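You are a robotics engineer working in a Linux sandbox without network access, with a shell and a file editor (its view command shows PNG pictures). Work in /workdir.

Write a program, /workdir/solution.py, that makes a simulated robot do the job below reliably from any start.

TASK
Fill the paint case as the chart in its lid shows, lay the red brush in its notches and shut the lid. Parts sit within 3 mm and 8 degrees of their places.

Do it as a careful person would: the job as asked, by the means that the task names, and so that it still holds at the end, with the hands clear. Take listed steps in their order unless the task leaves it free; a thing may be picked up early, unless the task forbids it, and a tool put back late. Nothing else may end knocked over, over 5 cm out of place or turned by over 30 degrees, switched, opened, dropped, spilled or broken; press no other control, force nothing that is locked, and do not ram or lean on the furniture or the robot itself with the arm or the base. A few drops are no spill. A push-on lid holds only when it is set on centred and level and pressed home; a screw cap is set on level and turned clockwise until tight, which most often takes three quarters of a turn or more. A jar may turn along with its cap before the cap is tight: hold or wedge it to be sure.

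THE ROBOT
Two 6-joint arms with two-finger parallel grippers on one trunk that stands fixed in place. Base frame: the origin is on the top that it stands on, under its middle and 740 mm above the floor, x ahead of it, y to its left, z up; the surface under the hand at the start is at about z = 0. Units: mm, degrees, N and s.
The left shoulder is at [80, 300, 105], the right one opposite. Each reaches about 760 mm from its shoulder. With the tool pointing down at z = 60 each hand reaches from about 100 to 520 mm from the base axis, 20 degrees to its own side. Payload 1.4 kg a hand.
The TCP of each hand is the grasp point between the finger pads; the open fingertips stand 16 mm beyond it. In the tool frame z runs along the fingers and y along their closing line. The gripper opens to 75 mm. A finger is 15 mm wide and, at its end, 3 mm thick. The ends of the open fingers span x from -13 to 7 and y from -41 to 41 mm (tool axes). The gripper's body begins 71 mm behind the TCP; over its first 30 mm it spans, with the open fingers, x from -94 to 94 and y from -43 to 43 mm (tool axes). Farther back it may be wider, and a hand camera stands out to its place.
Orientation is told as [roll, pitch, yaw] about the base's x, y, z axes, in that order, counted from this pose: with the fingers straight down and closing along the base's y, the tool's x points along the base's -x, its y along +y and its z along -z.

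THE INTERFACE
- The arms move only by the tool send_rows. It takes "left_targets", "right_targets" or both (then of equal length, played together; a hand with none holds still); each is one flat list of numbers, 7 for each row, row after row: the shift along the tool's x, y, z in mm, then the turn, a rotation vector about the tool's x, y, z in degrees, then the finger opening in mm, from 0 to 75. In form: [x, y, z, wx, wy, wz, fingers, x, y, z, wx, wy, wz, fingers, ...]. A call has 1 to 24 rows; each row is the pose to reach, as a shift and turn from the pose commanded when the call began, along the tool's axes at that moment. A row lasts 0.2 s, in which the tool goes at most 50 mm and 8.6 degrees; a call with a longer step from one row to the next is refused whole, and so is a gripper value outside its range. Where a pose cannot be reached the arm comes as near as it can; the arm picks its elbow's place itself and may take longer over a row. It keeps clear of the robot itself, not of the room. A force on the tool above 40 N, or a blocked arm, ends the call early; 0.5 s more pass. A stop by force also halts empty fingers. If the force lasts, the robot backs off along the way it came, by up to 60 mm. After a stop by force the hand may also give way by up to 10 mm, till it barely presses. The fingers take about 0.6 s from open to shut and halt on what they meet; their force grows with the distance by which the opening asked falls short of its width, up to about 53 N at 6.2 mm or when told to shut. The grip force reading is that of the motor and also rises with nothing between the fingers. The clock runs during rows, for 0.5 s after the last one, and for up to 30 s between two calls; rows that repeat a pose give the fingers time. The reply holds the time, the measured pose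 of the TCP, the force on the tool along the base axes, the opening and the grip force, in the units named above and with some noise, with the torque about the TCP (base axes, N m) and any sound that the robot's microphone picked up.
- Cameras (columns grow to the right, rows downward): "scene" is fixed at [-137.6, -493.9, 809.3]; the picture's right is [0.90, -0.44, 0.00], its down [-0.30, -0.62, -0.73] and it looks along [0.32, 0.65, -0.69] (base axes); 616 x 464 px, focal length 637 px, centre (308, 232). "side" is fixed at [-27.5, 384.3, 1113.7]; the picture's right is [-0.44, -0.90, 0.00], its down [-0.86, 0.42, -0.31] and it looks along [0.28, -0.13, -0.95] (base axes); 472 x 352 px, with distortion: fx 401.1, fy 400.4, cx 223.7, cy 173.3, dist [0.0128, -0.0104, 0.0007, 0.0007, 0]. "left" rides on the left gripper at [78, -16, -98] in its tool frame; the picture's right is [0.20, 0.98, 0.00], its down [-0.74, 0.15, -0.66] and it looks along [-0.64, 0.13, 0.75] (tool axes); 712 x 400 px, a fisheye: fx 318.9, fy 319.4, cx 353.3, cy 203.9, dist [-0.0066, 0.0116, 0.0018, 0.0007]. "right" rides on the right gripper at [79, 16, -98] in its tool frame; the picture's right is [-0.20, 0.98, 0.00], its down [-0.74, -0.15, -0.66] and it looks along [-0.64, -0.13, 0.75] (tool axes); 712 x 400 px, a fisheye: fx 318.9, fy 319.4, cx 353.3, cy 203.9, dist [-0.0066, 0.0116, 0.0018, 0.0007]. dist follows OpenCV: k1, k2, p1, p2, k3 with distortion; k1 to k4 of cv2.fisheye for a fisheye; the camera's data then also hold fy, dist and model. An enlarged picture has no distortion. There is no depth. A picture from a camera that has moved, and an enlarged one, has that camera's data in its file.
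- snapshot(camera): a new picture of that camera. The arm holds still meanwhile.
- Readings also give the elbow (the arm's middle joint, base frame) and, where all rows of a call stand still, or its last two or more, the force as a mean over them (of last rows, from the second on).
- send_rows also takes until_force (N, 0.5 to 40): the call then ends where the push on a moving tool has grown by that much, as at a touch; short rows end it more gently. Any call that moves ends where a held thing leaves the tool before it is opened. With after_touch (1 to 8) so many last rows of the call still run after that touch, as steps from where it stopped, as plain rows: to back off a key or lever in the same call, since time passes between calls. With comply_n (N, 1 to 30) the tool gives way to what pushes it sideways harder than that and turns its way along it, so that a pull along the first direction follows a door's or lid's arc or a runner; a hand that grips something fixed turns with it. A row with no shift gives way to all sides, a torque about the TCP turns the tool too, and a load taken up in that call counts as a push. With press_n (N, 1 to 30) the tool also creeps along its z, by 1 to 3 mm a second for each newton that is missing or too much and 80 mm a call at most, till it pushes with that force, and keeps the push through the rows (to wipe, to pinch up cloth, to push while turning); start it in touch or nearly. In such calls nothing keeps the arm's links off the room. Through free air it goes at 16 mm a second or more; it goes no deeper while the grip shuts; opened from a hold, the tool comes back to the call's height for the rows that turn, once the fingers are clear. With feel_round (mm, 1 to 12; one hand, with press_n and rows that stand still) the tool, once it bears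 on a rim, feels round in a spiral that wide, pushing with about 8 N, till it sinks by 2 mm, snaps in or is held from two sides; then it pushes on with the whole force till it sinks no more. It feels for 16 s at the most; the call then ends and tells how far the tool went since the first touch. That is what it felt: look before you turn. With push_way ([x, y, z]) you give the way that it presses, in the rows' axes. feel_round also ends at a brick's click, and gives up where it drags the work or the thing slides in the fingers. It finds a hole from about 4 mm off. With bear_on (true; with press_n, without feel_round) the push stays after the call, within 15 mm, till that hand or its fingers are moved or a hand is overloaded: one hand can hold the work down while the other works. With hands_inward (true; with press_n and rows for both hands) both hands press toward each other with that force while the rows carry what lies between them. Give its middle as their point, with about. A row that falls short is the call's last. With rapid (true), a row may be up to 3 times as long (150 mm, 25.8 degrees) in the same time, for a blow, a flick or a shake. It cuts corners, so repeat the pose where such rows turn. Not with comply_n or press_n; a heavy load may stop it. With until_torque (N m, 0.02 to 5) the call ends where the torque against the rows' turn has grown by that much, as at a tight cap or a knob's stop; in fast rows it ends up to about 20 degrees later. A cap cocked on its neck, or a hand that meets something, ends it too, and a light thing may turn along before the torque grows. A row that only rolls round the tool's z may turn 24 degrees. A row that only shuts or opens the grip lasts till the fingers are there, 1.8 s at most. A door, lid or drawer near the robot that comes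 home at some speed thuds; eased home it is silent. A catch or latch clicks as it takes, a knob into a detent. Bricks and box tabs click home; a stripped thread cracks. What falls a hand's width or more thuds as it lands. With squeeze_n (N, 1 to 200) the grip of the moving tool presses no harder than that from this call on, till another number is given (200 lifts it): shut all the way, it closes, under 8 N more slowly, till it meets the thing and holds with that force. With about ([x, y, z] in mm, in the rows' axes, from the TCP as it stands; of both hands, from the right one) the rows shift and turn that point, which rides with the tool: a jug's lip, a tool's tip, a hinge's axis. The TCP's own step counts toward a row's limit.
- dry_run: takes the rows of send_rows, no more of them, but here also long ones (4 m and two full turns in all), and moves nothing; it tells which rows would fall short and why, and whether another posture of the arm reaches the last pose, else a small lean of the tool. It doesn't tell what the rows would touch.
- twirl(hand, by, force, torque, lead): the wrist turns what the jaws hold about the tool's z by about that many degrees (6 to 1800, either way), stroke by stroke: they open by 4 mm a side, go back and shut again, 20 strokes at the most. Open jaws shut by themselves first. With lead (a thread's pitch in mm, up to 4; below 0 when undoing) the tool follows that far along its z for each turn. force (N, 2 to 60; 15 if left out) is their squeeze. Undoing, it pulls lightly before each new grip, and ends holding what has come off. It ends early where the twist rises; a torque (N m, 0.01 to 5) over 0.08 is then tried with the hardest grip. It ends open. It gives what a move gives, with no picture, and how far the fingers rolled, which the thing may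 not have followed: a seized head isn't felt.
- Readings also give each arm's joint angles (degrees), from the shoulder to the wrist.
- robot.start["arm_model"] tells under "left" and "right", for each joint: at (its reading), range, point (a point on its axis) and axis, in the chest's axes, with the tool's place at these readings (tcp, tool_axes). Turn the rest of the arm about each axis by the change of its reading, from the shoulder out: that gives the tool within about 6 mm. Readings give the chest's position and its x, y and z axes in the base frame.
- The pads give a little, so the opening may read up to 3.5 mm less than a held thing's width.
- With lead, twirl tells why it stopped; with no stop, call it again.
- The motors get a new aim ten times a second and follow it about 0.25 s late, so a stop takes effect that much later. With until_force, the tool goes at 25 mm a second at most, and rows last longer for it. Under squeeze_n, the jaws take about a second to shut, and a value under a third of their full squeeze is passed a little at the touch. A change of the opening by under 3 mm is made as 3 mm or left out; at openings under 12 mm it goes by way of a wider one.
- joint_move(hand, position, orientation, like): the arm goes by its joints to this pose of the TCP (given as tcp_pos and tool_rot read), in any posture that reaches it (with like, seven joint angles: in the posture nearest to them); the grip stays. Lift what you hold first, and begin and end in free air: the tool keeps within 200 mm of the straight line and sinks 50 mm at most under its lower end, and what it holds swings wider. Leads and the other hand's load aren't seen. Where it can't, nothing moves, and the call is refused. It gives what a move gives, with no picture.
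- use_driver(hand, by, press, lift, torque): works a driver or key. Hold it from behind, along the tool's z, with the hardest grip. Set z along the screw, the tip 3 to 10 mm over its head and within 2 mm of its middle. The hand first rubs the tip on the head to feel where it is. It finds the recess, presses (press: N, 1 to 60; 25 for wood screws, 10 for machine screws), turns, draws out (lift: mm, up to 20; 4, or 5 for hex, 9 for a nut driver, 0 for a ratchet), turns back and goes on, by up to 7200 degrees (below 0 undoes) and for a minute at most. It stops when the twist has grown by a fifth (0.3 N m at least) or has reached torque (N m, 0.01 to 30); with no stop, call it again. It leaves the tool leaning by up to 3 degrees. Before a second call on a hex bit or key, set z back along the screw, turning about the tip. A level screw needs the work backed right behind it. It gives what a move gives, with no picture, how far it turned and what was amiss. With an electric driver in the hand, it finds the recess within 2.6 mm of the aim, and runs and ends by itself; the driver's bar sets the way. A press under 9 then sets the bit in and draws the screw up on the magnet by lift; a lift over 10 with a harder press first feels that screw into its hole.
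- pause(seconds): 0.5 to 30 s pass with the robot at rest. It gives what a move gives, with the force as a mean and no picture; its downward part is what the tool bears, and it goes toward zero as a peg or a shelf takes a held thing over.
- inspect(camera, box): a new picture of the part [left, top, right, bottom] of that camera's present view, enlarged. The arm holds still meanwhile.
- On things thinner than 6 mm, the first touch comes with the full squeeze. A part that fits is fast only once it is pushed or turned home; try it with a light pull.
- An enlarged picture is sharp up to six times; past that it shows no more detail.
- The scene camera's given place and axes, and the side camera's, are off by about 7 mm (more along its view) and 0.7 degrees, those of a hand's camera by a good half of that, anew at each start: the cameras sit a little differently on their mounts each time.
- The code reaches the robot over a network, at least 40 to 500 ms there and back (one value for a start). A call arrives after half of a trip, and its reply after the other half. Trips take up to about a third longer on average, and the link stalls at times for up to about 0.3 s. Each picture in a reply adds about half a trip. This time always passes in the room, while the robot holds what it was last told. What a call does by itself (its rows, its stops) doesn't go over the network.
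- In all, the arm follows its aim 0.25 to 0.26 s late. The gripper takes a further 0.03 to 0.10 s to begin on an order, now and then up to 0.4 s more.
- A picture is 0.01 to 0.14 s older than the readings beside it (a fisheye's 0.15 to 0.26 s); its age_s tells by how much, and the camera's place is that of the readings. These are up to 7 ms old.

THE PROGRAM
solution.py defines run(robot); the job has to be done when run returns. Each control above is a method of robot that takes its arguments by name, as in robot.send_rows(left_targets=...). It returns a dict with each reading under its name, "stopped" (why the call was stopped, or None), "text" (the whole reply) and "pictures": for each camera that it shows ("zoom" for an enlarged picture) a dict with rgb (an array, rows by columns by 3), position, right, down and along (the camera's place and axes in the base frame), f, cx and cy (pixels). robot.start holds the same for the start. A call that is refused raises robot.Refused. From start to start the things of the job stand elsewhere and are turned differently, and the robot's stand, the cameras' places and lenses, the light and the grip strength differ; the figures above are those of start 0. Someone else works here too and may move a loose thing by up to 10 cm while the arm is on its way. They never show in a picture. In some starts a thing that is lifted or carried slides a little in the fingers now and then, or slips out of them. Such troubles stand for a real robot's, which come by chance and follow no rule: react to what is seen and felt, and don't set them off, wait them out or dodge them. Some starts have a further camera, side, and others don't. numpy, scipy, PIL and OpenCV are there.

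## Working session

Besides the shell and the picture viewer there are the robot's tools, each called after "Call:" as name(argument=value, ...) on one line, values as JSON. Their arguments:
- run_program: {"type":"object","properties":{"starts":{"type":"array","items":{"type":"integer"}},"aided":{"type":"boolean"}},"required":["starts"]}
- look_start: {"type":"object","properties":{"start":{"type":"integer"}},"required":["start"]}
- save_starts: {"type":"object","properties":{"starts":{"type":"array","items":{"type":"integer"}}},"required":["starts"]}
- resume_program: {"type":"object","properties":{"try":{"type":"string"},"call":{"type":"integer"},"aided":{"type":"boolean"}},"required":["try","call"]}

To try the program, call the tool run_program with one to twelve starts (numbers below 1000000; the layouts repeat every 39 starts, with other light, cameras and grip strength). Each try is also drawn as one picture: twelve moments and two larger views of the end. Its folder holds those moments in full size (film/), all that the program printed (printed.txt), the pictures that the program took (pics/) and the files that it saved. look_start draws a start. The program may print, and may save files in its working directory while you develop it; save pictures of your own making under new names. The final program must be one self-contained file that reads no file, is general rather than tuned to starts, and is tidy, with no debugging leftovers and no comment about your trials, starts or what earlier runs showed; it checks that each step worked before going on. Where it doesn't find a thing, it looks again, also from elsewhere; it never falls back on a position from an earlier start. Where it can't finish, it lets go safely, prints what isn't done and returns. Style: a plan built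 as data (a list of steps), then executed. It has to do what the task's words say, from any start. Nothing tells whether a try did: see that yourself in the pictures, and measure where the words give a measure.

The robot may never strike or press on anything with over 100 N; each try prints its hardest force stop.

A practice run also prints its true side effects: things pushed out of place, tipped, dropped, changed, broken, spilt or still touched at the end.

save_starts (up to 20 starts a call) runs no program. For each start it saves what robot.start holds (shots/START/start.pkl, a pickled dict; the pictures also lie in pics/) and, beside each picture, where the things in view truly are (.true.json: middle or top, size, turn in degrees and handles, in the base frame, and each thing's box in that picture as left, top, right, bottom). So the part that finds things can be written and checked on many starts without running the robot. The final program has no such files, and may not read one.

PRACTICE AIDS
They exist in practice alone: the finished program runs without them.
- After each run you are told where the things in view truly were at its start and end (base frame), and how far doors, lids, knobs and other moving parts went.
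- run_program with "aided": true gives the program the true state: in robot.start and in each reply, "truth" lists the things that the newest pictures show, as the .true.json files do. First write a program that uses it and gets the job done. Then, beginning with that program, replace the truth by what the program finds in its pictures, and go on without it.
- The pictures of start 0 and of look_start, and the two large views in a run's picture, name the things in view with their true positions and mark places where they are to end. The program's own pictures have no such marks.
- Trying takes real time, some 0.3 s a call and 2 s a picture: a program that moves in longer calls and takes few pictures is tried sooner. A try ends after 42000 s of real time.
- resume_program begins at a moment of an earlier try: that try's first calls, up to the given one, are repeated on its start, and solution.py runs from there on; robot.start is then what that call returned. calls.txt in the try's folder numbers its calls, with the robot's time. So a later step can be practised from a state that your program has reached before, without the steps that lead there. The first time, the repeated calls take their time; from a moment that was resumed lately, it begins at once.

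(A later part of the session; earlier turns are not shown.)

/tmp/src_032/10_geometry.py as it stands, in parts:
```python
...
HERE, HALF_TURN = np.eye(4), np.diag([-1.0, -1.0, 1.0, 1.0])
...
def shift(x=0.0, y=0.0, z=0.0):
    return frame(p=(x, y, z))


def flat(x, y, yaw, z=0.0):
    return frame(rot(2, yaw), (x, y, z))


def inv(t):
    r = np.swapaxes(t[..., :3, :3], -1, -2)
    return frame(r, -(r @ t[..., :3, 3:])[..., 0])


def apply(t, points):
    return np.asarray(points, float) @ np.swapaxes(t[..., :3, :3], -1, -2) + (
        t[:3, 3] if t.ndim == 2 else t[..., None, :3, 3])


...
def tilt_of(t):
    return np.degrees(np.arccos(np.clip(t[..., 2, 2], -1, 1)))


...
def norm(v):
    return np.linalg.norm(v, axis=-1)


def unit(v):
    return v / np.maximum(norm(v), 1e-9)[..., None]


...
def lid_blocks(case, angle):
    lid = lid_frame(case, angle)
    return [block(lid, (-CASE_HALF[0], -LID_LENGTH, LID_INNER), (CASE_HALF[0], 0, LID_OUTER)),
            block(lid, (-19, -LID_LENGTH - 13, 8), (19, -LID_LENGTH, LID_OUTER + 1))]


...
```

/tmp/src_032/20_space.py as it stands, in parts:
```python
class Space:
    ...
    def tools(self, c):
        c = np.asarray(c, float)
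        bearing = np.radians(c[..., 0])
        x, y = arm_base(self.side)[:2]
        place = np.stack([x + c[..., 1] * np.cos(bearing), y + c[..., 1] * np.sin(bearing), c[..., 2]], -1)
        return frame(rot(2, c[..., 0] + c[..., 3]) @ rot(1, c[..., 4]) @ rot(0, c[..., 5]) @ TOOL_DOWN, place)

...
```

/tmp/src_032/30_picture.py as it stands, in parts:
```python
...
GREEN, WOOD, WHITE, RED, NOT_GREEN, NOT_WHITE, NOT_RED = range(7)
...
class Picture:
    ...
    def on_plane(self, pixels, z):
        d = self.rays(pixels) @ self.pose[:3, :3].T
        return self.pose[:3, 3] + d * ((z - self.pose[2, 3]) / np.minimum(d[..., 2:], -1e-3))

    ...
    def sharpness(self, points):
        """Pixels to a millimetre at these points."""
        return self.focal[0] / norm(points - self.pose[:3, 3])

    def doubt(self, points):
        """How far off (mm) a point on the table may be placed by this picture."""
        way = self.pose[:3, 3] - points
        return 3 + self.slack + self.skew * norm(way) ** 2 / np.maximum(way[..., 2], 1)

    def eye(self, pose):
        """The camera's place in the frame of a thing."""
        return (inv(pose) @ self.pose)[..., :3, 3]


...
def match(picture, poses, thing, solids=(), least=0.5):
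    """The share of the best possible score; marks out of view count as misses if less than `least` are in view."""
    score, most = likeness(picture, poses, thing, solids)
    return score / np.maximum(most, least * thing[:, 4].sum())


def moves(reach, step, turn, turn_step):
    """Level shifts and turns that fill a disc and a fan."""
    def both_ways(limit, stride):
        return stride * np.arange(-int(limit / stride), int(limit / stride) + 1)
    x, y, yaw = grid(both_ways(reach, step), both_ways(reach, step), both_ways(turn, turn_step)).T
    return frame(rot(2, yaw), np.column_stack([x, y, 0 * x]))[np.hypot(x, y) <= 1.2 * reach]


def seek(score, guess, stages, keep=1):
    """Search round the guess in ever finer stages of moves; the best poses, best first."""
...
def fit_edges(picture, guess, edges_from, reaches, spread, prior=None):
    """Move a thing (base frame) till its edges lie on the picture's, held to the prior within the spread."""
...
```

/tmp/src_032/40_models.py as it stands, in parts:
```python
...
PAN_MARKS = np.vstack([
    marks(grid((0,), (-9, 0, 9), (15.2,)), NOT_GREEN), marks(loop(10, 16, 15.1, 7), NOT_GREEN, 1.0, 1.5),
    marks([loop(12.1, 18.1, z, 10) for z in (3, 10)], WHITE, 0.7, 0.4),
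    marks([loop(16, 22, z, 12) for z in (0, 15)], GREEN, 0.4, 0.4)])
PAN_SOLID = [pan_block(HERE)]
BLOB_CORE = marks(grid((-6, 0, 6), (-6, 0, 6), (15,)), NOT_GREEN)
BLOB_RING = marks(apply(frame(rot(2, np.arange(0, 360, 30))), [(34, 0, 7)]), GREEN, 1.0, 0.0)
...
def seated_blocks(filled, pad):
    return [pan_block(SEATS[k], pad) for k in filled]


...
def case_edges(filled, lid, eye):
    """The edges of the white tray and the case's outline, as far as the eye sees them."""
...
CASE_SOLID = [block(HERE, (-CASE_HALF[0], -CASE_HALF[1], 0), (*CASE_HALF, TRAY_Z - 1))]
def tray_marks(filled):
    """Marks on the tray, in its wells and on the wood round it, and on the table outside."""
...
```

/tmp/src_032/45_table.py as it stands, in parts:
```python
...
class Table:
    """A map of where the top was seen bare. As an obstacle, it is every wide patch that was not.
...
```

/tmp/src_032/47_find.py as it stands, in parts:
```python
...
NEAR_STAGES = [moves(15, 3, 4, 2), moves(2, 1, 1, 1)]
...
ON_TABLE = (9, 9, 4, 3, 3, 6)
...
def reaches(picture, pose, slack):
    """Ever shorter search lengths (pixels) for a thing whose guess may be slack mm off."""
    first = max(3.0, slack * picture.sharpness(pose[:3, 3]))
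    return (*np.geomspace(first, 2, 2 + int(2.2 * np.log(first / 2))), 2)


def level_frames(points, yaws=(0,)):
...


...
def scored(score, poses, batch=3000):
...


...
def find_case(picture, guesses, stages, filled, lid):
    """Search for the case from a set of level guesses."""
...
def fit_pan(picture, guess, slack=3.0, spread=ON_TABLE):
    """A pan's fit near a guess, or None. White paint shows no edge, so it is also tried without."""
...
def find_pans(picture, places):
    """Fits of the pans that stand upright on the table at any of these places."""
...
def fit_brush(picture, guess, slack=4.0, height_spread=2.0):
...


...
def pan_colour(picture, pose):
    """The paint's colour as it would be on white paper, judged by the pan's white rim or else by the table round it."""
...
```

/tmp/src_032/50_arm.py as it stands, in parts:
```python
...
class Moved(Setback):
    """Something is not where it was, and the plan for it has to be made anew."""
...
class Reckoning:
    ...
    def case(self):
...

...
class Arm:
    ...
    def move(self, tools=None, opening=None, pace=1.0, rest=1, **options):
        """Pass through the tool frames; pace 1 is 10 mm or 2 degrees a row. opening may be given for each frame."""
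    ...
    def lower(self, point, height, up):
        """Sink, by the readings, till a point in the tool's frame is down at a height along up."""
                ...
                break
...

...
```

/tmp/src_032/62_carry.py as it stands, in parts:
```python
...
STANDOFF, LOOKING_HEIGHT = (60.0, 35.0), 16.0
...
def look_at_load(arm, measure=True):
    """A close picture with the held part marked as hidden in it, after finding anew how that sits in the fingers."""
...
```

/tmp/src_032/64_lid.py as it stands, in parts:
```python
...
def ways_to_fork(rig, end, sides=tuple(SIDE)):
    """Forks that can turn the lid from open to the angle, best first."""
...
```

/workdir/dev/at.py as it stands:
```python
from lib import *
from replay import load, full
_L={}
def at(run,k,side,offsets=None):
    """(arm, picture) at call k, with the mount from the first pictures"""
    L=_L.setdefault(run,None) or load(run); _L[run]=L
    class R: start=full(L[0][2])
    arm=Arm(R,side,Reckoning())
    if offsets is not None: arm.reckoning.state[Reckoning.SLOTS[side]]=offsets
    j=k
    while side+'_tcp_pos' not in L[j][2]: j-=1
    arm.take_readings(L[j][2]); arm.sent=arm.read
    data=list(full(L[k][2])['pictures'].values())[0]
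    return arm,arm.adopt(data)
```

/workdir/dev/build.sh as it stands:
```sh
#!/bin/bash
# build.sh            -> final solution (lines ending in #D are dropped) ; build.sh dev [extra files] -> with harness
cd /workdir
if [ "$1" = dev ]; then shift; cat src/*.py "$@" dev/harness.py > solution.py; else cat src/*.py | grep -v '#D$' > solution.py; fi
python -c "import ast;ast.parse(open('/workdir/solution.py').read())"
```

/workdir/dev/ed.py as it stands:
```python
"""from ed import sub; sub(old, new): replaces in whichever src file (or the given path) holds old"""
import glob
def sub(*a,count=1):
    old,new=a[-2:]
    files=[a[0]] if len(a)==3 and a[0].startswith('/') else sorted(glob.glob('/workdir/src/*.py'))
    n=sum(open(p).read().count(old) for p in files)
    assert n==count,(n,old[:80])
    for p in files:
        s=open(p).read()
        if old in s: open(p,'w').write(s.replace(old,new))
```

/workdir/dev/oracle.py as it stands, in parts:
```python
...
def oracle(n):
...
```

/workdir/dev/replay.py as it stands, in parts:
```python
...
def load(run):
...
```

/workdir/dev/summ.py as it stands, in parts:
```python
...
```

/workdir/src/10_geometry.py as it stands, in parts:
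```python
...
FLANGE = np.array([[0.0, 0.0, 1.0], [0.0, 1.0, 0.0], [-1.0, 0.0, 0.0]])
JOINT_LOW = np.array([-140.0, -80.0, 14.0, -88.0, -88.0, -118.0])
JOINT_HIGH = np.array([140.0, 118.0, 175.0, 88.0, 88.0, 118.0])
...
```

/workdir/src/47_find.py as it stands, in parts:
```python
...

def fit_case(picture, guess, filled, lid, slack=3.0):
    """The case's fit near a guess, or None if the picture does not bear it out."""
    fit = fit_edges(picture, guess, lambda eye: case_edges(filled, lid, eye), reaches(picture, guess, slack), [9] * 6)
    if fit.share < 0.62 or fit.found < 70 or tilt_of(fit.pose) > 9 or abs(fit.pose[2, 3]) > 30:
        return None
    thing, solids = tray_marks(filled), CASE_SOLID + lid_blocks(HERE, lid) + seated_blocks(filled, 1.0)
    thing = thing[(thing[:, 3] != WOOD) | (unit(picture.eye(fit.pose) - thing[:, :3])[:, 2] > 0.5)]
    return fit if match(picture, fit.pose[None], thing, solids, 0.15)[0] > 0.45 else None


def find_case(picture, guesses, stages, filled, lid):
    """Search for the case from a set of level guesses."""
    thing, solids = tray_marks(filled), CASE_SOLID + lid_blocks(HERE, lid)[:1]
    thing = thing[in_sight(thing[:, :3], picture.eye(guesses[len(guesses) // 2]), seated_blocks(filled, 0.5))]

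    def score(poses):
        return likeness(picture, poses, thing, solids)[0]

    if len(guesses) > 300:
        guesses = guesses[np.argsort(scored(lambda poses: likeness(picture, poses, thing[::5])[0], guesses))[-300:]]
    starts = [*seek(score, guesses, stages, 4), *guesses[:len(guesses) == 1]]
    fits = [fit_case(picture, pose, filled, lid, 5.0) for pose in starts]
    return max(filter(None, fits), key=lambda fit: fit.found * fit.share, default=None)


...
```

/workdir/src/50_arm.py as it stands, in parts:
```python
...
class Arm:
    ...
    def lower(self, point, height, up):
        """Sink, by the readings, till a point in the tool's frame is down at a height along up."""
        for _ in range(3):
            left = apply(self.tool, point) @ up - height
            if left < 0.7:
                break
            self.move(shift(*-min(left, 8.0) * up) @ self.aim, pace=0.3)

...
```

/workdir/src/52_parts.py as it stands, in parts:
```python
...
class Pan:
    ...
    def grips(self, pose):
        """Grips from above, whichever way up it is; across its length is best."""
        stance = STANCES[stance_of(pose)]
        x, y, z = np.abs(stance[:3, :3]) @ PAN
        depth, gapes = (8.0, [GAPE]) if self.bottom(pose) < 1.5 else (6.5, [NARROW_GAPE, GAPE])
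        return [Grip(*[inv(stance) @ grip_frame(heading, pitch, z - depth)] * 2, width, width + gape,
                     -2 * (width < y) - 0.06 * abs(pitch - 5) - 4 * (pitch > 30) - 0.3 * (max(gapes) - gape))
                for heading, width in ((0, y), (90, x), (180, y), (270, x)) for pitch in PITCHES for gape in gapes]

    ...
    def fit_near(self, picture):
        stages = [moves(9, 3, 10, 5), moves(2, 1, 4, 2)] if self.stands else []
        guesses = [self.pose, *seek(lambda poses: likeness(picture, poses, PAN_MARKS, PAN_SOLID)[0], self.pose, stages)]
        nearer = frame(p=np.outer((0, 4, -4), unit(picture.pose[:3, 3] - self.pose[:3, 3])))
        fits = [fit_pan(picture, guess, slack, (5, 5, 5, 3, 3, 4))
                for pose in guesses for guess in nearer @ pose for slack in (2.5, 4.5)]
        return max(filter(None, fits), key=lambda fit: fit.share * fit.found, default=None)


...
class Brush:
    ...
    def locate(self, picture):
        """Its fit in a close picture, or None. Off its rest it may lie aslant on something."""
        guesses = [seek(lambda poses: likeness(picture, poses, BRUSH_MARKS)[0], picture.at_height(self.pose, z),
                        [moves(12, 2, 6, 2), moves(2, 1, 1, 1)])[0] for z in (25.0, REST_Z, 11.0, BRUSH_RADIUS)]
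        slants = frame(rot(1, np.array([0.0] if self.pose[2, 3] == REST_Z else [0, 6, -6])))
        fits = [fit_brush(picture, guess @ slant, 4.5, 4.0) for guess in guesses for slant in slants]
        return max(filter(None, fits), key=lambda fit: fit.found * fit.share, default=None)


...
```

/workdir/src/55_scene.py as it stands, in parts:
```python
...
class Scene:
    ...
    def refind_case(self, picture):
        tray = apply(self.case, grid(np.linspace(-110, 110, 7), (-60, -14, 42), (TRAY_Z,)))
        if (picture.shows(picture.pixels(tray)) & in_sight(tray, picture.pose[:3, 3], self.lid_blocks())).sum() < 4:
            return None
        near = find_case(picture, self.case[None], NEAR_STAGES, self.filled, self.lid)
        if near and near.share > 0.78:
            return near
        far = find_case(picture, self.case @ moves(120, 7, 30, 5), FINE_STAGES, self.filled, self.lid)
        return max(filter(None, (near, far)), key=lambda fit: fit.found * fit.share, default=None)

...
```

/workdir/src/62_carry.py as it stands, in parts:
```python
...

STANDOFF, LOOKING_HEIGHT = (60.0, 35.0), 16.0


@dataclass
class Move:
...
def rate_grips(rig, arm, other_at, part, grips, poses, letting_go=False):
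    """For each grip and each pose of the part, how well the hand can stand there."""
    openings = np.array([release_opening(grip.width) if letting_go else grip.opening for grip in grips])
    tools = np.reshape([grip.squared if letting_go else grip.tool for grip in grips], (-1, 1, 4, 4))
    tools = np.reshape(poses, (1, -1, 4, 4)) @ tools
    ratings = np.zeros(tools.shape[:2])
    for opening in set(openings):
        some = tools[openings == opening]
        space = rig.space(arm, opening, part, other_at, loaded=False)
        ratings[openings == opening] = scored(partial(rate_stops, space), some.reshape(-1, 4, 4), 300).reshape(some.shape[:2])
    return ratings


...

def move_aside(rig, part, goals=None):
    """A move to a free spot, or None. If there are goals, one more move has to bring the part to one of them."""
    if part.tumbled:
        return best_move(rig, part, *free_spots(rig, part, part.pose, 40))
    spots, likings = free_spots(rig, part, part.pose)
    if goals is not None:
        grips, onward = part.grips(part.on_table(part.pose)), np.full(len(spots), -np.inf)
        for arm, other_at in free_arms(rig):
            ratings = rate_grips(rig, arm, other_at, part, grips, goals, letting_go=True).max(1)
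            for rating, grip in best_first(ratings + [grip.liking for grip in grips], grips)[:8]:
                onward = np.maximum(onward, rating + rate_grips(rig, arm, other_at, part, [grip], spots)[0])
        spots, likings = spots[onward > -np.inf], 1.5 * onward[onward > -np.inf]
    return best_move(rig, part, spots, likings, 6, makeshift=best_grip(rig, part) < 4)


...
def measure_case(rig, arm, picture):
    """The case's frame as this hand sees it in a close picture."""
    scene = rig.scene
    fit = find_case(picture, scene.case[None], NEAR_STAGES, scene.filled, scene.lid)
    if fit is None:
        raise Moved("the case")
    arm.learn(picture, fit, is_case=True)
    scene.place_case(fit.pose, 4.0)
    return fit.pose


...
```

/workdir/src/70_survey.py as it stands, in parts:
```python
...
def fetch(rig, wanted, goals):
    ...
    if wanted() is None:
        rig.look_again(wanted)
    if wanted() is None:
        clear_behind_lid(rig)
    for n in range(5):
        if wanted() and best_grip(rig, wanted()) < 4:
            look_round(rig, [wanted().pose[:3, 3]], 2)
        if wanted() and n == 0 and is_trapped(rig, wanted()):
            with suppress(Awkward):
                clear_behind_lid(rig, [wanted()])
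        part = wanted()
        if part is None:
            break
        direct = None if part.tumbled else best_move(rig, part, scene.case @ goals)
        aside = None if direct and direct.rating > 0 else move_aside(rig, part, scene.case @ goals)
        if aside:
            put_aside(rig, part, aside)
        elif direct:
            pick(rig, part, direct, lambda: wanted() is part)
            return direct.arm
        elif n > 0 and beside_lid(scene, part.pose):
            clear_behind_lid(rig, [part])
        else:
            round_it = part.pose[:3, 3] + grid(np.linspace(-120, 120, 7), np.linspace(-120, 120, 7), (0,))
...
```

```bash
cd /workdir/dev; cat > /tmp/e1.py <<'EOF'
from ed import sub
sub("JOINT_LOW = np.array([-140.0, -80.0, 14.0, -88.0, -88.0, -118.0])",
    "# The elbow is kept well bent, since a stretched arm sways.\nJOINT_LOW = np.array([-140.0, -80.0, 32.0, -88.0, -88.0, -118.0])")
sub(" - 4 * (pitch > 30) - 0.3", " - 0.3")
sub('''    ratings = np.zeros(tools.shape[:2])
    for opening in set(openings):
        some = tools[openings == opening]
        space = rig.space(arm, opening, part, other_at, loaded=False)
        ratings[openings == opening] = scored(partial(rate_stops, space), some.reshape(-1, 4, 4), 300).reshape(some.shape[:2])
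    return ratings
''','''    ratings = np.where(letting_go & ((tools @ arm.mount)[..., 2, 3] < GRAZING), -10.0, 0.0)
    for opening in set(openings):
        some = tools[openings == opening]
        rate = partial(rate_stops, rig.space(arm, opening, part, other_at, loaded=False))
        ratings[openings == opening] += scored(rate, some.reshape(-1, 4, 4), 300).reshape(some.shape[:2])
    return ratings
''')
sub("STANDOFF, LOOKING_HEIGHT = (60.0, 35.0), 16.0\n", "STANDOFF, LOOKING_HEIGHT = (60.0, 35.0), 16.0\n# From lower than this a hand's camera sees the wells too flat.\nGRAZING = 62.0\n")
sub('''def move_aside(rig, part, goals=None):
    """A move to a free spot, or None. If there are goals, one more move has to bring the part to one of them."""''',
'''def move_aside(rig, part, goals=None, least=-np.inf):
    """A move to a free spot, or None. If there are goals, a move rated over `least` has to lead on to one of them."""''')
sub("spots[onward > -np.inf], 1.5 * onward[onward > -np.inf]", "spots[onward > least], 1.5 * onward[onward > least]")
sub('''        aside = None if direct and direct.rating > 0 else move_aside(rig, part, scene.case @ goals)
''','''        rating = direct.rating if direct else -np.inf
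        aside = move_aside(rig, part, scene.case @ goals, rating + 6) if rating < (10 if n < 2 else 0) else None
''')
sub('''    """The case's fit near a guess, or None if the picture does not bear it out."""
    fit = fit_edges(picture, guess, lambda eye: case_edges(filled, lid, eye), reaches(picture, guess, slack), [9] * 6)
    if fit.share < 0.62 or fit.found < 70 or tilt_of(fit.pose) > 9 or abs(fit.pose[2, 3]) > 30:
        return None
    thing, solids = tray_marks(filled), CASE_SOLID + lid_blocks(HERE, lid) + seated_blocks(filled, 1.0)
    thing = thing[(thing[:, 3] != WOOD) | (unit(picture.eye(fit.pose) - thing[:, :3])[:, 2] > 0.5)]
    return fit if match(picture, fit.pose[None], thing, solids, 0.15)[0] > 0.45 else None
''','''    """The case's fit near a guess, or None if the picture's edges do not bear it out."""
    fit = fit_edges(picture, guess, lambda eye: case_edges(filled, lid, eye), reaches(picture, guess, 5.0), [9] * 6)
    return fit if fit.share > 0.61 and fit.found >= 70 and tilt_of(fit.pose) < 9 and abs(fit.pose[2, 3]) < 30 else None


def has_case_colours(picture, pose, filled, lid):
    thing, solids = tray_marks(filled), CASE_SOLID + lid_blocks(HERE, lid) + seated_blocks(filled, 1.0)
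    thing = thing[(thing[:, 3] != WOOD) | (unit(picture.eye(pose) - thing[:, :3])[:, 2] > 0.5)]
    return match(picture, pose[None], thing, solids, 0.15)[0] > 0.45
''')
sub("def fit_case(picture, guess, filled, lid, slack=3.0):", "def fit_case(picture, guess, filled, lid):")
sub('''    fits = [fit_case(picture, pose, filled, lid, 5.0) for pose in starts]
    return max(filter(None, fits), key=lambda fit: fit.found * fit.share, default=None)
''','''    fits = [fit_case(picture, pose, filled, lid) for pose in starts]
    return best_fit(fit for fit in fits if fit and has_case_colours(picture, fit.pose, filled, lid))
''')
sub('''def fit_case(picture''','''def best_fit(fits):
    return max(filter(None, fits), key=lambda fit: fit.found * fit.share, default=None)


def fit_case(picture''')
sub("return max(filter(None, (near, far)), key=lambda fit: fit.found * fit.share, default=None)", "return best_fit((near, far))")
sub('''        fits = [fit_pan(picture, guess, slack, (5, 5, 5, 3, 3, 4))
                for pose in guesses for guess in nearer @ pose for slack in (2.5, 4.5)]
        return max(filter(None, fits), key=lambda fit: fit.share * fit.found, default=None)
''','''        return best_fit(fit_pan(picture, guess, slack, (5, 5, 5, 3, 3, 4))
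                        for pose in guesses for guess in nearer @ pose for slack in (2.5, 4.5))
''')
sub('''        fits = [fit_brush(picture, guess @ slant, 4.5, 4.0) for guess in guesses for slant in slants]
        return max(filter(None, fits), key=lambda fit: fit.found * fit.share, default=None)
''','''        return best_fit(fit_brush(picture, guess @ slant, 4.5, 4.0) for guess in guesses for slant in slants)
''')
sub('''    fit = find_case(picture, scene.case[None], NEAR_STAGES, scene.filled, scene.lid)
    if fit is None:
        raise Moved("the case")
''','''    fit = (find_case(picture, scene.case[None], NEAR_STAGES, scene.filled, scene.lid)
           or fit_case(picture, scene.case, scene.filled, scene.lid))
    if fit is None:
        raise Moved("the case")
''')
sub('''    with suppress(Awkward):
        look_at_load(arm)
    part, held = arm.load.part, arm.load.held
    arm.move(shift(z=5) @ goal @ inv(held), pace=0.8)
    arm.lower(held[:3, 3], goal[2, 3] - 1.0, np.array([0, 0, 1.0]))
''','''    part, tool = arm.load.part, goal @ inv(arm.load.held)
    with suppress(Awkward):
        look_at_load(arm)
    points, floor = apply(arm.load.held, part.BALLS[:, :3]), apply(goal, part.BALLS[:, :3])[:, 2].min()
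    heights = apply(tool, points)[:, 2]
    arm.move(shift(z=floor + 5 - heights.min()) @ tool, pace=0.8)
    arm.lower(points[heights < heights.min() + 1].mean(0), floor - 1.0, np.array([0, 0, 1.0]))
''')
sub('''        """Sink, by the readings, till a point in the tool's frame is down at a height along up."""
        for _ in range(3):
            left = apply(self.tool, point) @ up - height
            if left < 0.7:
                break
''','''        """Sink, by the readings, till a point in the tool's frame is down at a height along up, or is held up."""
        left = np.inf
        for _ in range(3):
            before, left = left, apply(self.tool, point) @ up - height
            if left < 0.7 or before > 5 and before - left < 0.4 * min(before, 8.0):
                break
''')
EOF
python /tmp/e1.py; cd ..; grep -n "fit_case" src/*.py dev/fake.py | cut -c1-140; dev/build.sh dev; sed -n 1,200p dev/fake.py | cut -c1-200 | head -120
```

```text
src/47_find.py:38:def fit_case(picture, guess, filled, lid, slack=3.0):
src/47_find.py:59:    fits = [fit_case(picture, pose, filled, lid, 5.0) for pose in starts]
"""Whole plan on a kinematic fake robot with oracle perception: fake.py [-v] [seed=S] layouts"""
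import oracle as O, lib, sys, time, collections
from lib import *
G=vars(lib); TUMBLE='-t' in sys.argv; V='-v' in sys.argv; SEED=([int(a[5:]) for a in sys.argv if a.startswith('seed=')]+[0])[0]
COL=np.array([(1,.9,.1),(1,.5,.1),(.9,.1,.1),(1,.5,.7),(.5,.1,.7),(.1,.2,.9),(.1,.7,.7),(.1,.7,.1),(.4,.22,.1),(.45,.45,.45),(.03,.03,.03),(1,1,1)])
class Fake:
    class Refused(Exception): pass
    def __init__(s,rig):
        s.rig=rig; s.T={k:a.read.copy() for k,a in rig.arms.items()}; s.w={k:75. for k in SIDE}; s.gw=0; s.calls=0; s.rows=0; s.worst=collections.defaultdict(lambda:(99,'')); s.where=''
    def note(s,k,v):
        if v<s.worst[k][0]: s.worst[k]=(round(float(v),1),s.where+':'+'/'.join(f.f_code.co_name for f in frames()))
    def send_rows(s,left_targets=None,right_targets=None,**o):
        side='left' if left_targets else 'right'; R=np.reshape(left_targets or right_targets,(-1,7)); s.calls+=1; s.rows+=len(R)
        T=np.concatenate([[s.T[side]],s.T[side]@from_vector(R[:,:6])]); d=to_vector(inv(T[:-1])@T[1:])
        if norm(d[:,:3]).max()>50 or norm(d[:,3:]).max()>8.6: raise s.Refused('long row')
        arm=s.rig.arms[side]; sc=s.rig.scene; mate=s.rig.arms[other(side)]; q=joints_of(side,T[1:]); s.note('room',joint_room(q).min())
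        w=R[-1,6] if R[-1,6]>0 else s.gw-1
        c,r=arm_balls(side,q,w,arm.load_balls())
        for f in frames():
            if f.f_code.co_name in('take_lid','turn_lid','leave_lid_open','ease_lid_down'): break
        else: s.note('lid',min((b.distance(c)-r).min() for b in sc.lid_blocks()))
        s.note('table',(sc.table.distance(c)-r).min()); s.note('z',(c[...,2]-r).min())
        outer=len(LINK_BALLS[0])+len(LINK_BALLS[1])-1
        s.note('trunk',min((b.distance(c)-r)[:,outer:].min() for b in TRUNK))
        n,z=mate.balls(); s.note('other',(norm(c[::3,:,None]-n)-z-r[:,None]).min())
        own=s.part if not arm.load else None
        if not arm.load: s.note('low',min((b.distance(c)-r).min() for b in sc.low_blocks(own)))
        s.T[side]=T[-1]; s.w[side]=w; out={'stopped':None}
        for k in SIDE:
            out[k+'_tcp_pos']=s.T[k][:3,3]; out[k+'_tool_rot']=Rotation.from_matrix(s.T[k][:3,:3]@TOOL_DOWN).as_euler('xyz',degrees=True); out[k+'_width']=s.w[k]
        return out
def frames():
    f=sys._getframe(3); out=[]
    while f and len(out)<4:
        if f.f_code.co_name not in('play','g','frames','note','send_rows'): out.append(f)
        f=f.f_back
    return out
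def glance(rig,arm):
    sc=rig.scene
    if sc.lid<70 and rig.hidden: sc.pans.append(rig.hidden.pop())
    sc.seen_shut|=sc.lid==0; sc.table.unseen*=0.7
    return None,None
Rig.glance=glance; Rig.scan_fixed=lambda r:None
G.update(look_closely=lambda rig,arm,p:p.pose,look_at_load=lambda a,*b:setattr(a.load,"held",a.load.gripped),measure_case=lambda rig,a,p:rig.scene.case,feels_lid=lambda a:True,
  confirm_seat=lambda rig,a,p,w:rig.scene.seat(p,w),confirm_brush=lambda rig,a:setattr(rig.scene,'brush_laid',True))
def slide(s):
    s.arm.move(s.aim_for(s.posed(0.2,s.DIP))); s.measure(); return True
Seating.slide=slide
EV=[]
def hook(name,note):
    f=G[name]
    def g(*a,**k):
        note(*a,**k); return f(*a,**k)
    G[name]=g
def npick(rig,part,move,*a):
    rig.robot.gw=move.grip.width; rig.robot.part=part; rig.robot.where=part.NAME+str(part.pose[:2,3].astype(int))
    if V: print('  pick',move.arm.side,part.NAME,part.pose[:2,3].astype(int),'%.0f'%move.rating,move.grip.width,'%.1f'%move.grip.liking,'->',move.goal[:3,3].astype(int))
hook('pick',npick); hook('set_down',lambda *a:EV.append('via')); hook('take_lid',lambda rig,f:EV.append('lid(%s %d %d)'%(f.arm.side[0],f.x,f.end)))
G['print']=lambda *a:(EV.append('!'+str(a[0])),V and print(*a))
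if __name__=='__main__':
  for n in [int(a) for a in sys.argv[1:] if a.isdigit()]:
    rig=O.oracle(n); sc=rig.scene; rig.rng=np.random.default_rng(SEED); rig.hidden=[]; t=time.time(); EV.clear(); r=np.random.default_rng(n+SEED)
    if n==37: sc.pans.append(Pan(flat(150,420,20),3))
    if len(sc.pans)<12: rig.hidden=[Pan(sc.case@flat(r.uniform(-95,95),r.uniform(126,150),r.uniform(0,180)),3)]
    for k,p in enumerate(sc.pans+rig.hidden): p.readings=[(5,COL[k])]; sc.swatches[k]=[(1,COL[k])]
    if TUMBLE:
        for p in sc.pans[::2]: p.pose=p.pose@STANCES[r.integers(1,6)]
        for p in sc.pans[1:4:2]: p.pose=sc.case@flat(r.uniform(-100,100),r.uniform(-50,50),r.uniform(0,360),TRAY_Z)@STANCES[r.integers(0,3)]
    for a in rig.arms.values():
        a.take_readings(rig.robot.start); a.sent=a.read
    rig.robot=Fake(rig); rig.robot.part=None; rig.reckoning.sighted=set(SIDE)
    for a in rig.arms.values(): a.robot=rig.robot
    left=[s.name for s in execute(rig,PLAN[1:]) if s.done]; execute(rig,[Step('back',withdraw)])
    E=collections.Counter(EV)
    print(n,'OK' if not left else 'LEFT '+left[0],'%.0fs'%(time.time()-t),rig.robot.calls,'; '.join(k+('*%d'%v if v>1 else '') for k,v in E.items()),
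      {k:v for k,v in rig.robot.worst.items() if v[0]<{'room':1,'z':0,'low':-0.5}.get(k,1)},flush=True)Traceback (most recent call last):
  File "/tmp/e1.py", line 1, in <module>
    from ed import sub
ModuleNotFoundError: No module named 'ed'
```

```bash
cd /workdir; grep -nE 'clear_behind_lid|best_hold|take_lid|turn_lid|lid width|leave_lid| view|!!' runs/032_start53/dbg.txt | cut -c1-170 | sed -n 1,80p
```

```text
27:[20 p18 t6]  view 4 [left]
31:[22 p19 t20]  view
34:[24 p20 t24]  view
37:[26 p21 t28]  view
40:[28 p22 t33]  view
43:[30 p23 t39]  view
46:[32 p24 t43]  view
49:[34 p25 t45]  view
52:[36 p26 t49]  view
55:[39 p27 t57]  view
58:[41 p28 t60]  view
64:[43 p29 t63]  best_hold [pan(433 -166 0 y-91 t0)] = Fork(left -104 -1   30.0) (5s cpu)
65:[43 p29 t63]  take_lid Fork(left -104 -1   30.0)
67:[43 p29 t63]    !! Blocked no clear way for the right arm
73:[52 p31 t86]   turn_lid Fork(left -104 -1   30.0) 95.0 
74:[55 p31 t95]   lid width 0.8
75:[55 p31 t95]   !! Setback the lid is not between the fingers
77:[55 p31 t95]  leave_lid_open Fork(left -104 -1   30.0)
78:[55 p31 t95]   turn_lid Fork(left -104 -1   30.0) 112.0 
84:[58 p32 t99]  best_hold [pan(433 -166 0 y-90 t0)] = Fork(right 104 1   30.0) (6s cpu)
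85:[58 p32 t99]  take_lid Fork(right 104 1   30.0)
90:[66 p34 t120]   turn_lid Fork(right 104 1   30.0) 95.0 
91:[69 p34 t126]   lid width 23.9
92:[69 p34 t126]   turn_lid Fork(right 104 1   30.0) 30.0 
93:[73 p34 t134]  view
98:[76 p35 t142]  leave_lid_open Fork(right 104 1   30.0)
99:[76 p35 t142]   turn_lid Fork(right 104 1   30.0) 112.0 
125:[101 p53 t171]   !! Moved the pan was not where it had been
170:[144 p78 t218]   view
173:[146 p79 t232]   view
176:[148 p80 t234]   view
179:[150 p81 t237]   view
182:[152 p82 t242]   view
185:[154 p83 t245]   view
188:[156 p84 t249]   view
191:[158 p85 t253]   view
195:[160 p86 t256]  clear_behind_lid
196:[160 p86 t256]   best_hold [pan(412 -193 0 y-91 t0)] = Fork(left -104 -1   30.0) (5s cpu)
197:[160 p86 t256]   take_lid Fork(left -104 -1   30.0)
202:[168 p88 t277]    turn_lid Fork(left -104 -1   30.0) 95.0 
203:[171 p88 t286]    lid width 0.0
204:[171 p88 t286]    !! Setback the lid is not between the fingers
206:[171 p88 t286]   leave_lid_open Fork(left -104 -1   30.0)
207:[171 p88 t286]    turn_lid Fork(left -104 -1   30.0) 112.0 
230:[187 p102 t290]   view
233:[189 p103 t301]   view
236:[191 p104 t307]   view
239:[193 p105 t312]   view
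242:[195 p106 t315]   view
245:[197 p107 t320]   view
248:[199 p108 t323]   view
251:[201 p109 t328]   view
255:[203 p110 t332]  clear_behind_lid
256:[203 p110 t332]   best_hold [pan(412 -196 0 y-91 t0)] = Fork(left -104 -1   30.0) (8s cpu)
257:[203 p110 t332]   take_lid Fork(left -104 -1   30.0)
261:[210 p112 t354]    turn_lid Fork(left -104 -1   30.0) 95.0 
262:[213 p112 t364]    lid width 44.9
263:[213 p112 t364]    turn_lid Fork(left -104 -1   30.0) 30.0 
264:[217 p112 t372]   view
269:[220 p113 t378]   leave_lid_open Fork(left -104 -1   30.0)
270:[220 p113 t378]    turn_lid Fork(left -104 -1   30.0) 112.0 
293:[240 p127 t390]   view
296:[242 p128 t404]   view
299:[244 p129 t409]   view
302:[246 p130 t412]   view
305:[248 p131 t417]   view
308:[250 p132 t422]   view
311:[252 p133 t425]   view
314:[254 p134 t428]   view
318:[256 p135 t430]  clear_behind_lid
319:[256 p135 t430]   best_hold [pan(412 -164 0 y-91 t0)] = Fork(left -104 -1   30.0) (5s cpu)
320:[256 p135 t430]   take_lid Fork(left -104 -1   30.0)
324:[263 p137 t448]    turn_lid Fork(left -104 -1   30.0) 95.0 
325:[266 p137 t457]    lid width 37.1
326:[266 p137 t457]    turn_lid Fork(left -104 -1   30.0) 30.0 
327:[270 p137 t466]   view
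332:[273 p138 t472]   leave_lid_open Fork(left -104 -1   30.0)
333:[273 p138 t472]    turn_lid Fork(left -104 -1   30.0) 112.0 
356:[293 p152 t485]   view
359:[296 p153 t500]   view
```

```bash
cd /workdir/dev; PYTHONPATH=. python /tmp/e1.py; cd ..; grep -n "fit_case" src/*.py | cut -c1-140; dev/build.sh dev; cat dev/pm.py | head -30; cd dev; python pm.py 32_53 2 700 75 219 272 2>&1 | tail -3; grep -nE ' view$' ../runs/032_start53/dbg.txt | awk -F'[][ ]' '{print $2}' | tr '\n' ' '; grep -E '^\[(75|76|219|220|272|273) ' ../runs/032_start53/dbg.txt | cut -c1-150
```

```text
src/47_find.py:42:def fit_case(picture, guess, filled, lid):
src/47_find.py:65:    fits = [fit_case(picture, pose, filled, lid) for pose in starts]
src/62_carry.py:259:           or fit_case(picture, scene.case, scene.filled, scene.lid))
"""pm.py RUN cols width call... : montage of the pictures of these log calls"""
import sys; sys.path.insert(0,'/workdir/dev')
from replay import *
L=load(sys.argv[1]); cols,w=int(sys.argv[2]),int(sys.argv[3]); ims=[]
for a in sys.argv[4:]:
    ks=range(int(a.split('-')[0]),int(a.split('-')[1])+1) if '-' in a else [int(a)]
    for k in ks:
        for c,p in L[k][2].get('pictures',{}).items():
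            i=cv2.imread(p['file']); i=cv2.resize(i,(w,int(i.shape[0]*w/i.shape[1])),interpolation=cv2.INTER_AREA); cv2.putText(i,str(k),(4,18),0,.6,(0,0,255),2); ims.append(i)
h=max(i.shape[0] for i in ims); M=np.zeros((h*-(-len(ims)//cols),w*cols,3),np.uint8)
for k,i in enumerate(ims): M[(k//cols)*h:(k//cols)*h+i.shape[0],(k%cols)*w:(k%cols+1)*w]=i
cv2.imwrite('/workdir/view/m.png',M)
22 24 26 28 30 32 34 36 39 41 73 144 146 148 150 152 154 156 158 187 189 191 193 195 197 199 201 217 240 242 244 246 248 250 252 254 270 293 296 298 300 302 304 306 308 325 348 350 352 354 356 358 360 362 377 884 [75 p35 t138]   pic left case None pans 10 as 10 chart 12 brush (6, -1) [-0.9  1.1 -0.6 -1.   1.2 -2.4]
[75 p35 t138]   = left
[75 p35 t138]  steady left 
[75 p35 t138]  travel left (247 267 205 y170 t25) 
[76 p35 t142]  leave_lid_open Fork(right 104 1   30.0)
[76 p35 t142]   turn_lid Fork(right 104 1   30.0) 112.0 
[219 p113 t375]    pic right case None pans 11 as 10 chart 12 brush (8, -1) [-0.7  0.3 -0.2 -0.8 -0.   1.4]
[219 p113 t375]    = right
[219 p113 t375]   steady right 
[219 p113 t375]   travel right (225 -395 130 y150 t10) 
[220 p113 t378]   leave_lid_open Fork(left -104 -1   30.0)
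[220 p113 t378]    turn_lid Fork(left -104 -1   30.0) 112.0 
[272 p138 t469]    pic right case None pans 10 as 10 chart 12 brush (8, -1) [-0.6  0.3 -0.2 -0.8 -0.   1.4]
[272 p138 t469]    = right
[272 p138 t469]   steady right 
[272 p138 t469]   travel right (225 -395 130 y150 t10) 
[273 p138 t472]   leave_lid_open Fork(left -104 -1   30.0)
[273 p138 t472]    turn_lid Fork(left -104 -1   30.0) 112.0 
```

View /workdir/view/m.png

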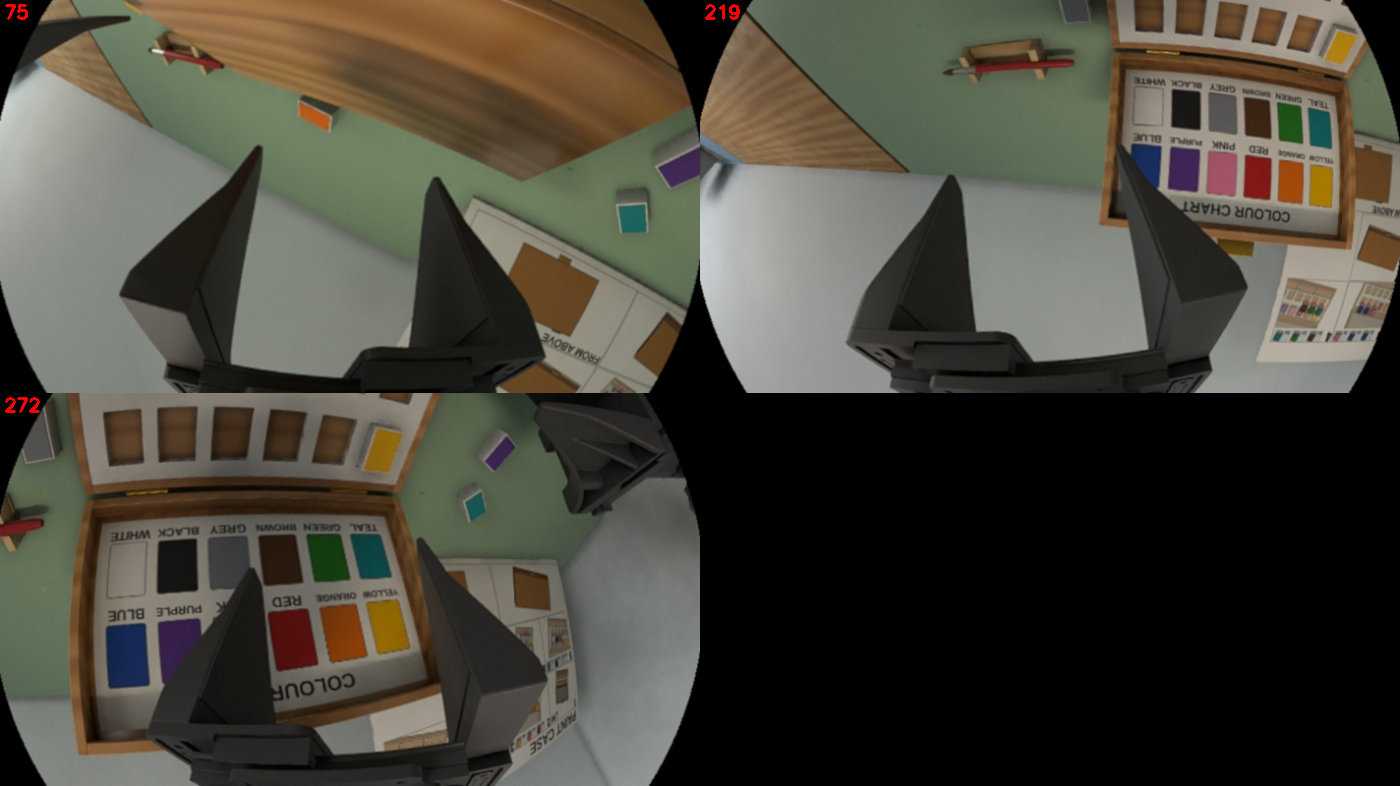

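```bash
cd /workdir; sed -n '325,420p' runs/032_start53/dbg.txt | grep -vE ' view$|= (left|right)$|steady|pic fixed|travel' | cut -c1-110 | tail -32; grep -nE 'clear_behind_lid|best_hold|take_lid|lid width' runs/032_start53/dbg.txt | cut -c1-130 | tail -12
```

```text
[280 p139 t485]  is_in_after_all 1 = False
[280 p139 t485]  look_where_it_fell 
[280 p139 t485]  look_again
[280 p139 t485]   scan_fixed
[296 p153 t500]    pic left case None pans 10 as 10 chart 12 brush (8, -1) [-0.3  0.5 -0.1 -1.   1.4 -2.1]
[298 p154 t504]    pic left case None pans 10 as 10 chart 12 brush (8, -1) [-0.3  0.5 -0.1 -1.   1.4 -2.1]
[300 p155 t506]    pic left case None pans 10 as 10 chart 12 brush (8, -1) [-0.3  0.5 -0.1 -1.   1.4 -2.1]
[302 p156 t509]    pic left case ('0.72', (3, 0)) pans 10 as 10 chart 12 brush (8, -1) [-0.3  0.5 -0.2 -1.   1
[304 p157 t515]    pic left case ('0.69', (13, -1)) pans 10 as 10 chart 12 brush (8, -1) [-0.3  0.6 -0.3 -0.7 
[306 p158 t520]    pic left case None pans 10 as 10 chart 12 brush (8, -1) [-0.3  0.6 -0.3 -0.7  1.7 -2.4]
[308 p159 t524]    pic left case None pans 10 as 10 chart 12 brush (8, -1) [-0.3  0.6 -0.3 -0.7  1.7 -2.4]
[310 p160 t530]    pic left case None pans 10 as 10 chart 12 brush (8, -1) [-0.3  0.6 -0.3 -0.7  1.7 -2.4]
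[310 p160 t530]   look_where_it_fell 
[310 p160 t530]  clear_behind_lid
[310 p160 t530]   best_hold [pan(412 -164 0 y-91 t0)] = Fork(left -104 -1   30.0) (7s cpu)
[310 p160 t530]   take_lid Fork(left -104 -1   30.0)
[313 p161 t546]     pic left case ('0.81', (4, 1)) pans 10 as 10 chart 12 brush (8, -1) [-0.4  0.6 -0.2 -0.9  
[315 p162 t549]    pic left case ('0.84', (6, 1)) pans 10 as 10 chart 12 brush (8, -1) [-0.5  0.5 -0.2 -1.   1
[318 p162 t554]    turn_lid Fork(left -104 -1   30.0) 95.0 
[321 p162 t563]    lid width 37.2
[321 p162 t563]    turn_lid Fork(left -104 -1   30.0) 30.0 
[327 p163 t575]    pic right case None pans 10 as 10 chart 12 brush (8, -1) [-0.7  0.3 -0.2 -0.8 -0.   1.4]
[328 p163 t578]   leave_lid_open Fork(left -104 -1   30.0)
[328 p163 t578]    turn_lid Fork(left -104 -1   30.0) 112.0 
[335 p164 t591]    pic left case ('0.81', (6, 1)) pans 10 as 10 chart 12 brush (8, -1) [-0.5  0.5 -0.1 -1.1  1
[335 p164 t591]  look_where_it_fell 
[335 p164 t591] attempt fill well 2 of the back row
[335 p164 t591]  is_in_after_all 1 = False
[335 p164 t591]  look_where_it_fell 
[335 p164 t591]  look_again
[335 p164 t591]   scan_fixed
[350 p178 t606]    pic left case ('0.84', (4, 0)) pans 10 as 10 chart 12 brush (8, -1) [-0.4  0.7 -0.1 -1.6  1
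320:[256 p135 t430]   take_lid Fork(left -104 -1   30.0)
325:[266 p137 t457]    lid width 37.1
381:[310 p160 t530]  clear_behind_lid
382:[310 p160 t530]   best_hold [pan(412 -164 0 y-91 t0)] = Fork(left -104 -1   30.0) (7s cpu)
383:[310 p160 t530]   take_lid Fork(left -104 -1   30.0)
388:[321 p162 t563]    lid width 37.2
444:[364 p185 t632]  clear_behind_lid
445:[364 p185 t632]   best_hold [pan(457 -141 0 y-74 t0)] = Fork(left -104 1   55.0) (5s cpu)
446:[364 p185 t632]   take_lid Fork(left -104 1   55.0)
451:[374 p187 t657]    lid width 19.6
861:[867 p372 t1476]   take_lid Fork(right 104 1   -4.0)
866:[877 p374 t1494]    lid width 23.9
```

```bash
cd /workdir/dev; cat > t40.py <<'EOF'
from at import *
arm,p=at('32_53',75,'left',[-0.9,1.1,-0.6,-1.,1.2,-2.4])
px=np.array([316*712/700,112*712/700]); pt=p.on_plane(px,15.0); print(pt,p.sharpness(pt),p.doubt(pt),p.pose[:3,3],p.hidden[int(px[1]),int(px[0])])
places=Table.CELLS[40:-20,30:-30].reshape(-1,3)
fits=find_pans(p,places); print([(f.pose[:3,3].round(),round(f.share,2),f.found) for f in fits])
near=places[norm(places[:,:2]-pt[:2])<25]; poses=level_frames(near)
a=match(p,poses,BLOB_CORE); b=match(p,poses,BLOB_RING); print(a.max(), b[a>0.5].max() if (a>.5).any() else None)
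poses=level_frames(near,range(0,180,20)); s=match(p,poses,PAN_MARKS,PAN_SOLID); print(s.max(),poses[s.argmax()][:3,3])
pose=seek(lambda q:match(p,q,PAN_MARKS,PAN_SOLID),poses[s.argmax()],[moves(3,1.5,12,4)])[0]; print(match(p,pose[None],PAN_MARKS,PAN_SOLID))
for painted in (True,False):
    f=fit_edges(p,pose,partial(pan_edges,painted=painted),reaches(p,pose,4.0),ON_TABLE); print(f.share,f.found,match(p,f.pose[None],PAN_MARKS,PAN_SOLID),pan_colour(p,f.pose))
EOF
OMP_NUM_THREADS=1 python t40.py
```

```text
[ 414.19 -235.99   15.  ] 1.1404585018663742 36.628649977276 [ 224.07 -102.92  171.  ] 0
[(array([384.,  37.,  -6.]), np.float32(0.76), np.float32(124.73715))]
1.0 0.75
0.5109714149953201 [ 420. -240.    0.]
[0.55]
0.8777248 143.94687 [0.49] [1.   0.44 0.1 ]
0.55739045 72.46076 [0.49] [1.   0.45 0.1 ]
```

```bash
cd /workdir/dev; cat > t41.py <<'EOF'
import oracle as O, sys
from lib import *
for n in map(int,sys.argv[1:]):
    rig=O.oracle(n); out=[]
    for end in (-4.0,30.0,55.0):
        F=ways_to_fork(rig,end)
        best={}
        for f in F: best[f.arm.side[0]]=max(best.get(f.arm.side[0],0),f.first[0])
        out.append('%d: first %s max %s'%(end, '%s%d/%d'%(F[0].arm.side[0],*F[0].first) if F else None, ' '.join('%s%d'%kv for kv in best.items())))
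    print(n,' | '.join(out),flush=True)
EOF
export OMP_NUM_THREADS=1; (python t41.py $(seq 0 2 38) > /tmp/a.txt 2>&1 & python t41.py $(seq 1 2 38) > /tmp/b.txt 2>&1; wait); sort -n /tmp/a.txt /tmp/b.txt
```

```text
0 -4: first l75/0 max l75 | 30: first l75/0 max l88 | 55: first l75/15 max l88
1 -4: first l65/15 max l65 r100 | 30: first l65/15 max l75 r100 | 55: first l65/15 max l75 r100
2 -4: first l75/0 max l75 | 30: first l75/0 max l75 r100 | 55: first l75/0 max l75 r100
3 -4: first r65/0 max r75 l75 | 30: first l75/0 max l75 r88 | 55: first l75/-30 max l75 r88
4 -4: first l65/0 max l75 r75 | 30: first r75/15 max r75 l75 | 55: first r75/15 max r75 l75
5 -4: first r55/-15 max r65 l100 | 30: first l100/-15 max l100 r65 | 55: first r55/-15 max r65 l100
6 -4: first l75/-15 max l75 r75 | 30: first r75/15 max r88 l75 | 55: first r75/15 max r88 l75
7 -4: first l75/15 max l75 | 30: first l75/15 max l100 | 55: first l100/45 max l100
8 -4: first r75/0 max r75 l65 | 30: first r75/0 max r75 l75 | 55: first r75/15 max r75 l75
9 -4: first r75/0 max r75 l75 | 30: first r75/0 max r75 l75 | 55: first r75/0 max r75 l75
10 -4: first l75/-15 max l75 r75 | 30: first l75/0 max l75 r100 | 55: first l75/0 max l75 r100
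11 -4: first r75/15 max r75 l75 | 30: first l75/0 max l75 r75 | 55: first l75/-15 max l75 r75
12 -4: first l75/-15 max l75 r75 | 30: first l75/0 max l75 r75 | 55: first l75/0 max l75 r75
13 -4: first l75/0 max l100 | 30: first l88/15 max l100 | 55: first l100/30 max l100
14 -4: first r75/15 max r75 l75 | 30: first r75/0 max r75 l100 | 55: first r75/0 max r75 l100
15 -4: first l75/0 max l75 r75 | 30: first l75/0 max l75 r75 | 55: first l75/-15 max l75 r75
16 -4: first l75/-15 max l75 r75 | 30: first l75/0 max l75 r100 | 55: first l75/0 max l75 r100
17 -4: first r100/15 max r100 l65 | 30: first l65/45 max l65 r112 | 55: first l65/60 max l65 r112
18 -4: first l75/0 max l75 r75 | 30: first l75/0 max l75 r75 | 55: first l75/-15 max l75 r75
19 -4: first l75/15 max l75 | 30: first l75/15 max l75 r112 | 55: first l75/30 max l88 r112
20 -4: first l65/0 max l75 r75 | 30: first r75/0 max r75 l75 | 55: first r75/0 max r75 l75
21 -4: first r75/-15 max r75 | 30: first r75/-15 max r75 l112 | 55: first r75/-15 max r75 l112
22 -4: first l100/60 max l100 | 30: first l100/60 max l100 r112 | 55: first l100/60 max l100 r112
23 -4: first l65/0 max l65 | 30: first l65/0 max l75 r112 | 55: first l65/0 max l75 r100
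24 -4: first l88/15 max l88 | 30: first l88/15 max l100 | 55: first l100/30 max l100
25 -4: first l75/0 max l75 | 30: first l75/0 max l88 | 55: first l75/15 max l88
26 -4: first r75/0 max r75 l65 | 30: first r75/0 max r75 l75 | 55: first r75/0 max r75 l75
27 -4: first r75/0 max r75 l75 | 30: first r75/0 max r75 l75 | 55: first r65/0 max r75 l75
28 -4: first l65/0 max l75 | 30: first l75/15 max l88 r112 | 55: first l75/30 max l88 r112
29 -4: first r65/0 max r75 l75 | 30: first r75/0 max r75 l75 | 55: first r75/0 max r75 l75
30 -4: first l75/-15 max l75 r75 | 30: first l75/0 max l75 r75 | 55: first l75/0 max l75 r75
31 -4: first r65/0 max r75 l75 | 30: first r75/0 max r75 l75 | 55: first r75/0 max r75 l75
32 -4: first l75/0 max l100 | 30: first l75/0 max l100 | 55: first l75/0 max l100
33 -4: first l75/15 max l75 | 30: first l75/0 max l75 r100 | 55: first l75/0 max l75 r100
34 -4: first r75/15 max r75 l75 | 30: first l75/-15 max l75 r88 | 55: first r75/15 max r88 l75
35 -4: first l75/0 max l75 | 30: first l75/0 max l75 r100 | 55: first l75/0 max l75 r100
36 -4: first r65/-15 max r75 l100 | 30: first r65/-15 max r75 l100 | 55: first r65/-15 max r75 l100
37 -4: first r47/0 max r55 | 30: first r47/0 max r55 l47 | 55: first r55/0 max r55 l47
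38 -4: first r75/15 max r75 l75 | 30: first l75/0 max l88 r88 | 55: first l75/0 max l88 r88
```

```bash
cd /workdir; ls -d runs/*start76 runs/*start37 2>/dev/null; for r in runs/*start76 runs/*start37; do [ -f $r/dbg.txt ] && { echo $r; grep -E 'take_lid|lid width|ease_lid|STOP|SOUND' $r/dbg.txt | cut -c1-130 | tail -12; tail -3 $r/printed.txt; }; done; grep -h 'lid width' runs/0[23]*/dbg.txt | awk '{print $NF}' | tr '\n' ' '
```

```text
runs/014_start37
runs/015_start76
runs/015_start76
    raise Setback(reply["stopped"] or f"the {self.side} arm fell short of its aim")
<run_path>.Setback: the left arm fell short of its aim
calls 2 pics 1 clock 7.0 real 12
18.2 18.9 18.3 18.2 18.2 18.6 18.5 18.7 18.7 18.5 18.7 18.7 18.5 18.5 18.7 18.5 18.7 18.5 18.7 18.5 18.7 18.5 18.7 18.5 18.5 18.5 18.5 18.7 18.5 18.7 19.6 18.7 18.5 21.6 21.6 21.0 21.3 18.3 18.3 18.3 18.3 18.3 18.3 18.3 18.3 18.3 18.3 18.3 18.3 18.3 18.3 18.3 18.3 18.3 18.3 18.3 18.3 18.6 18.7 18.7 18.1 18.6 17.8 0.0 18.4 25.5 25.5 25.2 18.5 18.8 18.6 18.6 21.8 0.8 23.9 0.0 44.9 37.1 37.2 19.6 23.9 27.6 18.0 18.0 22.0 18.0 
```

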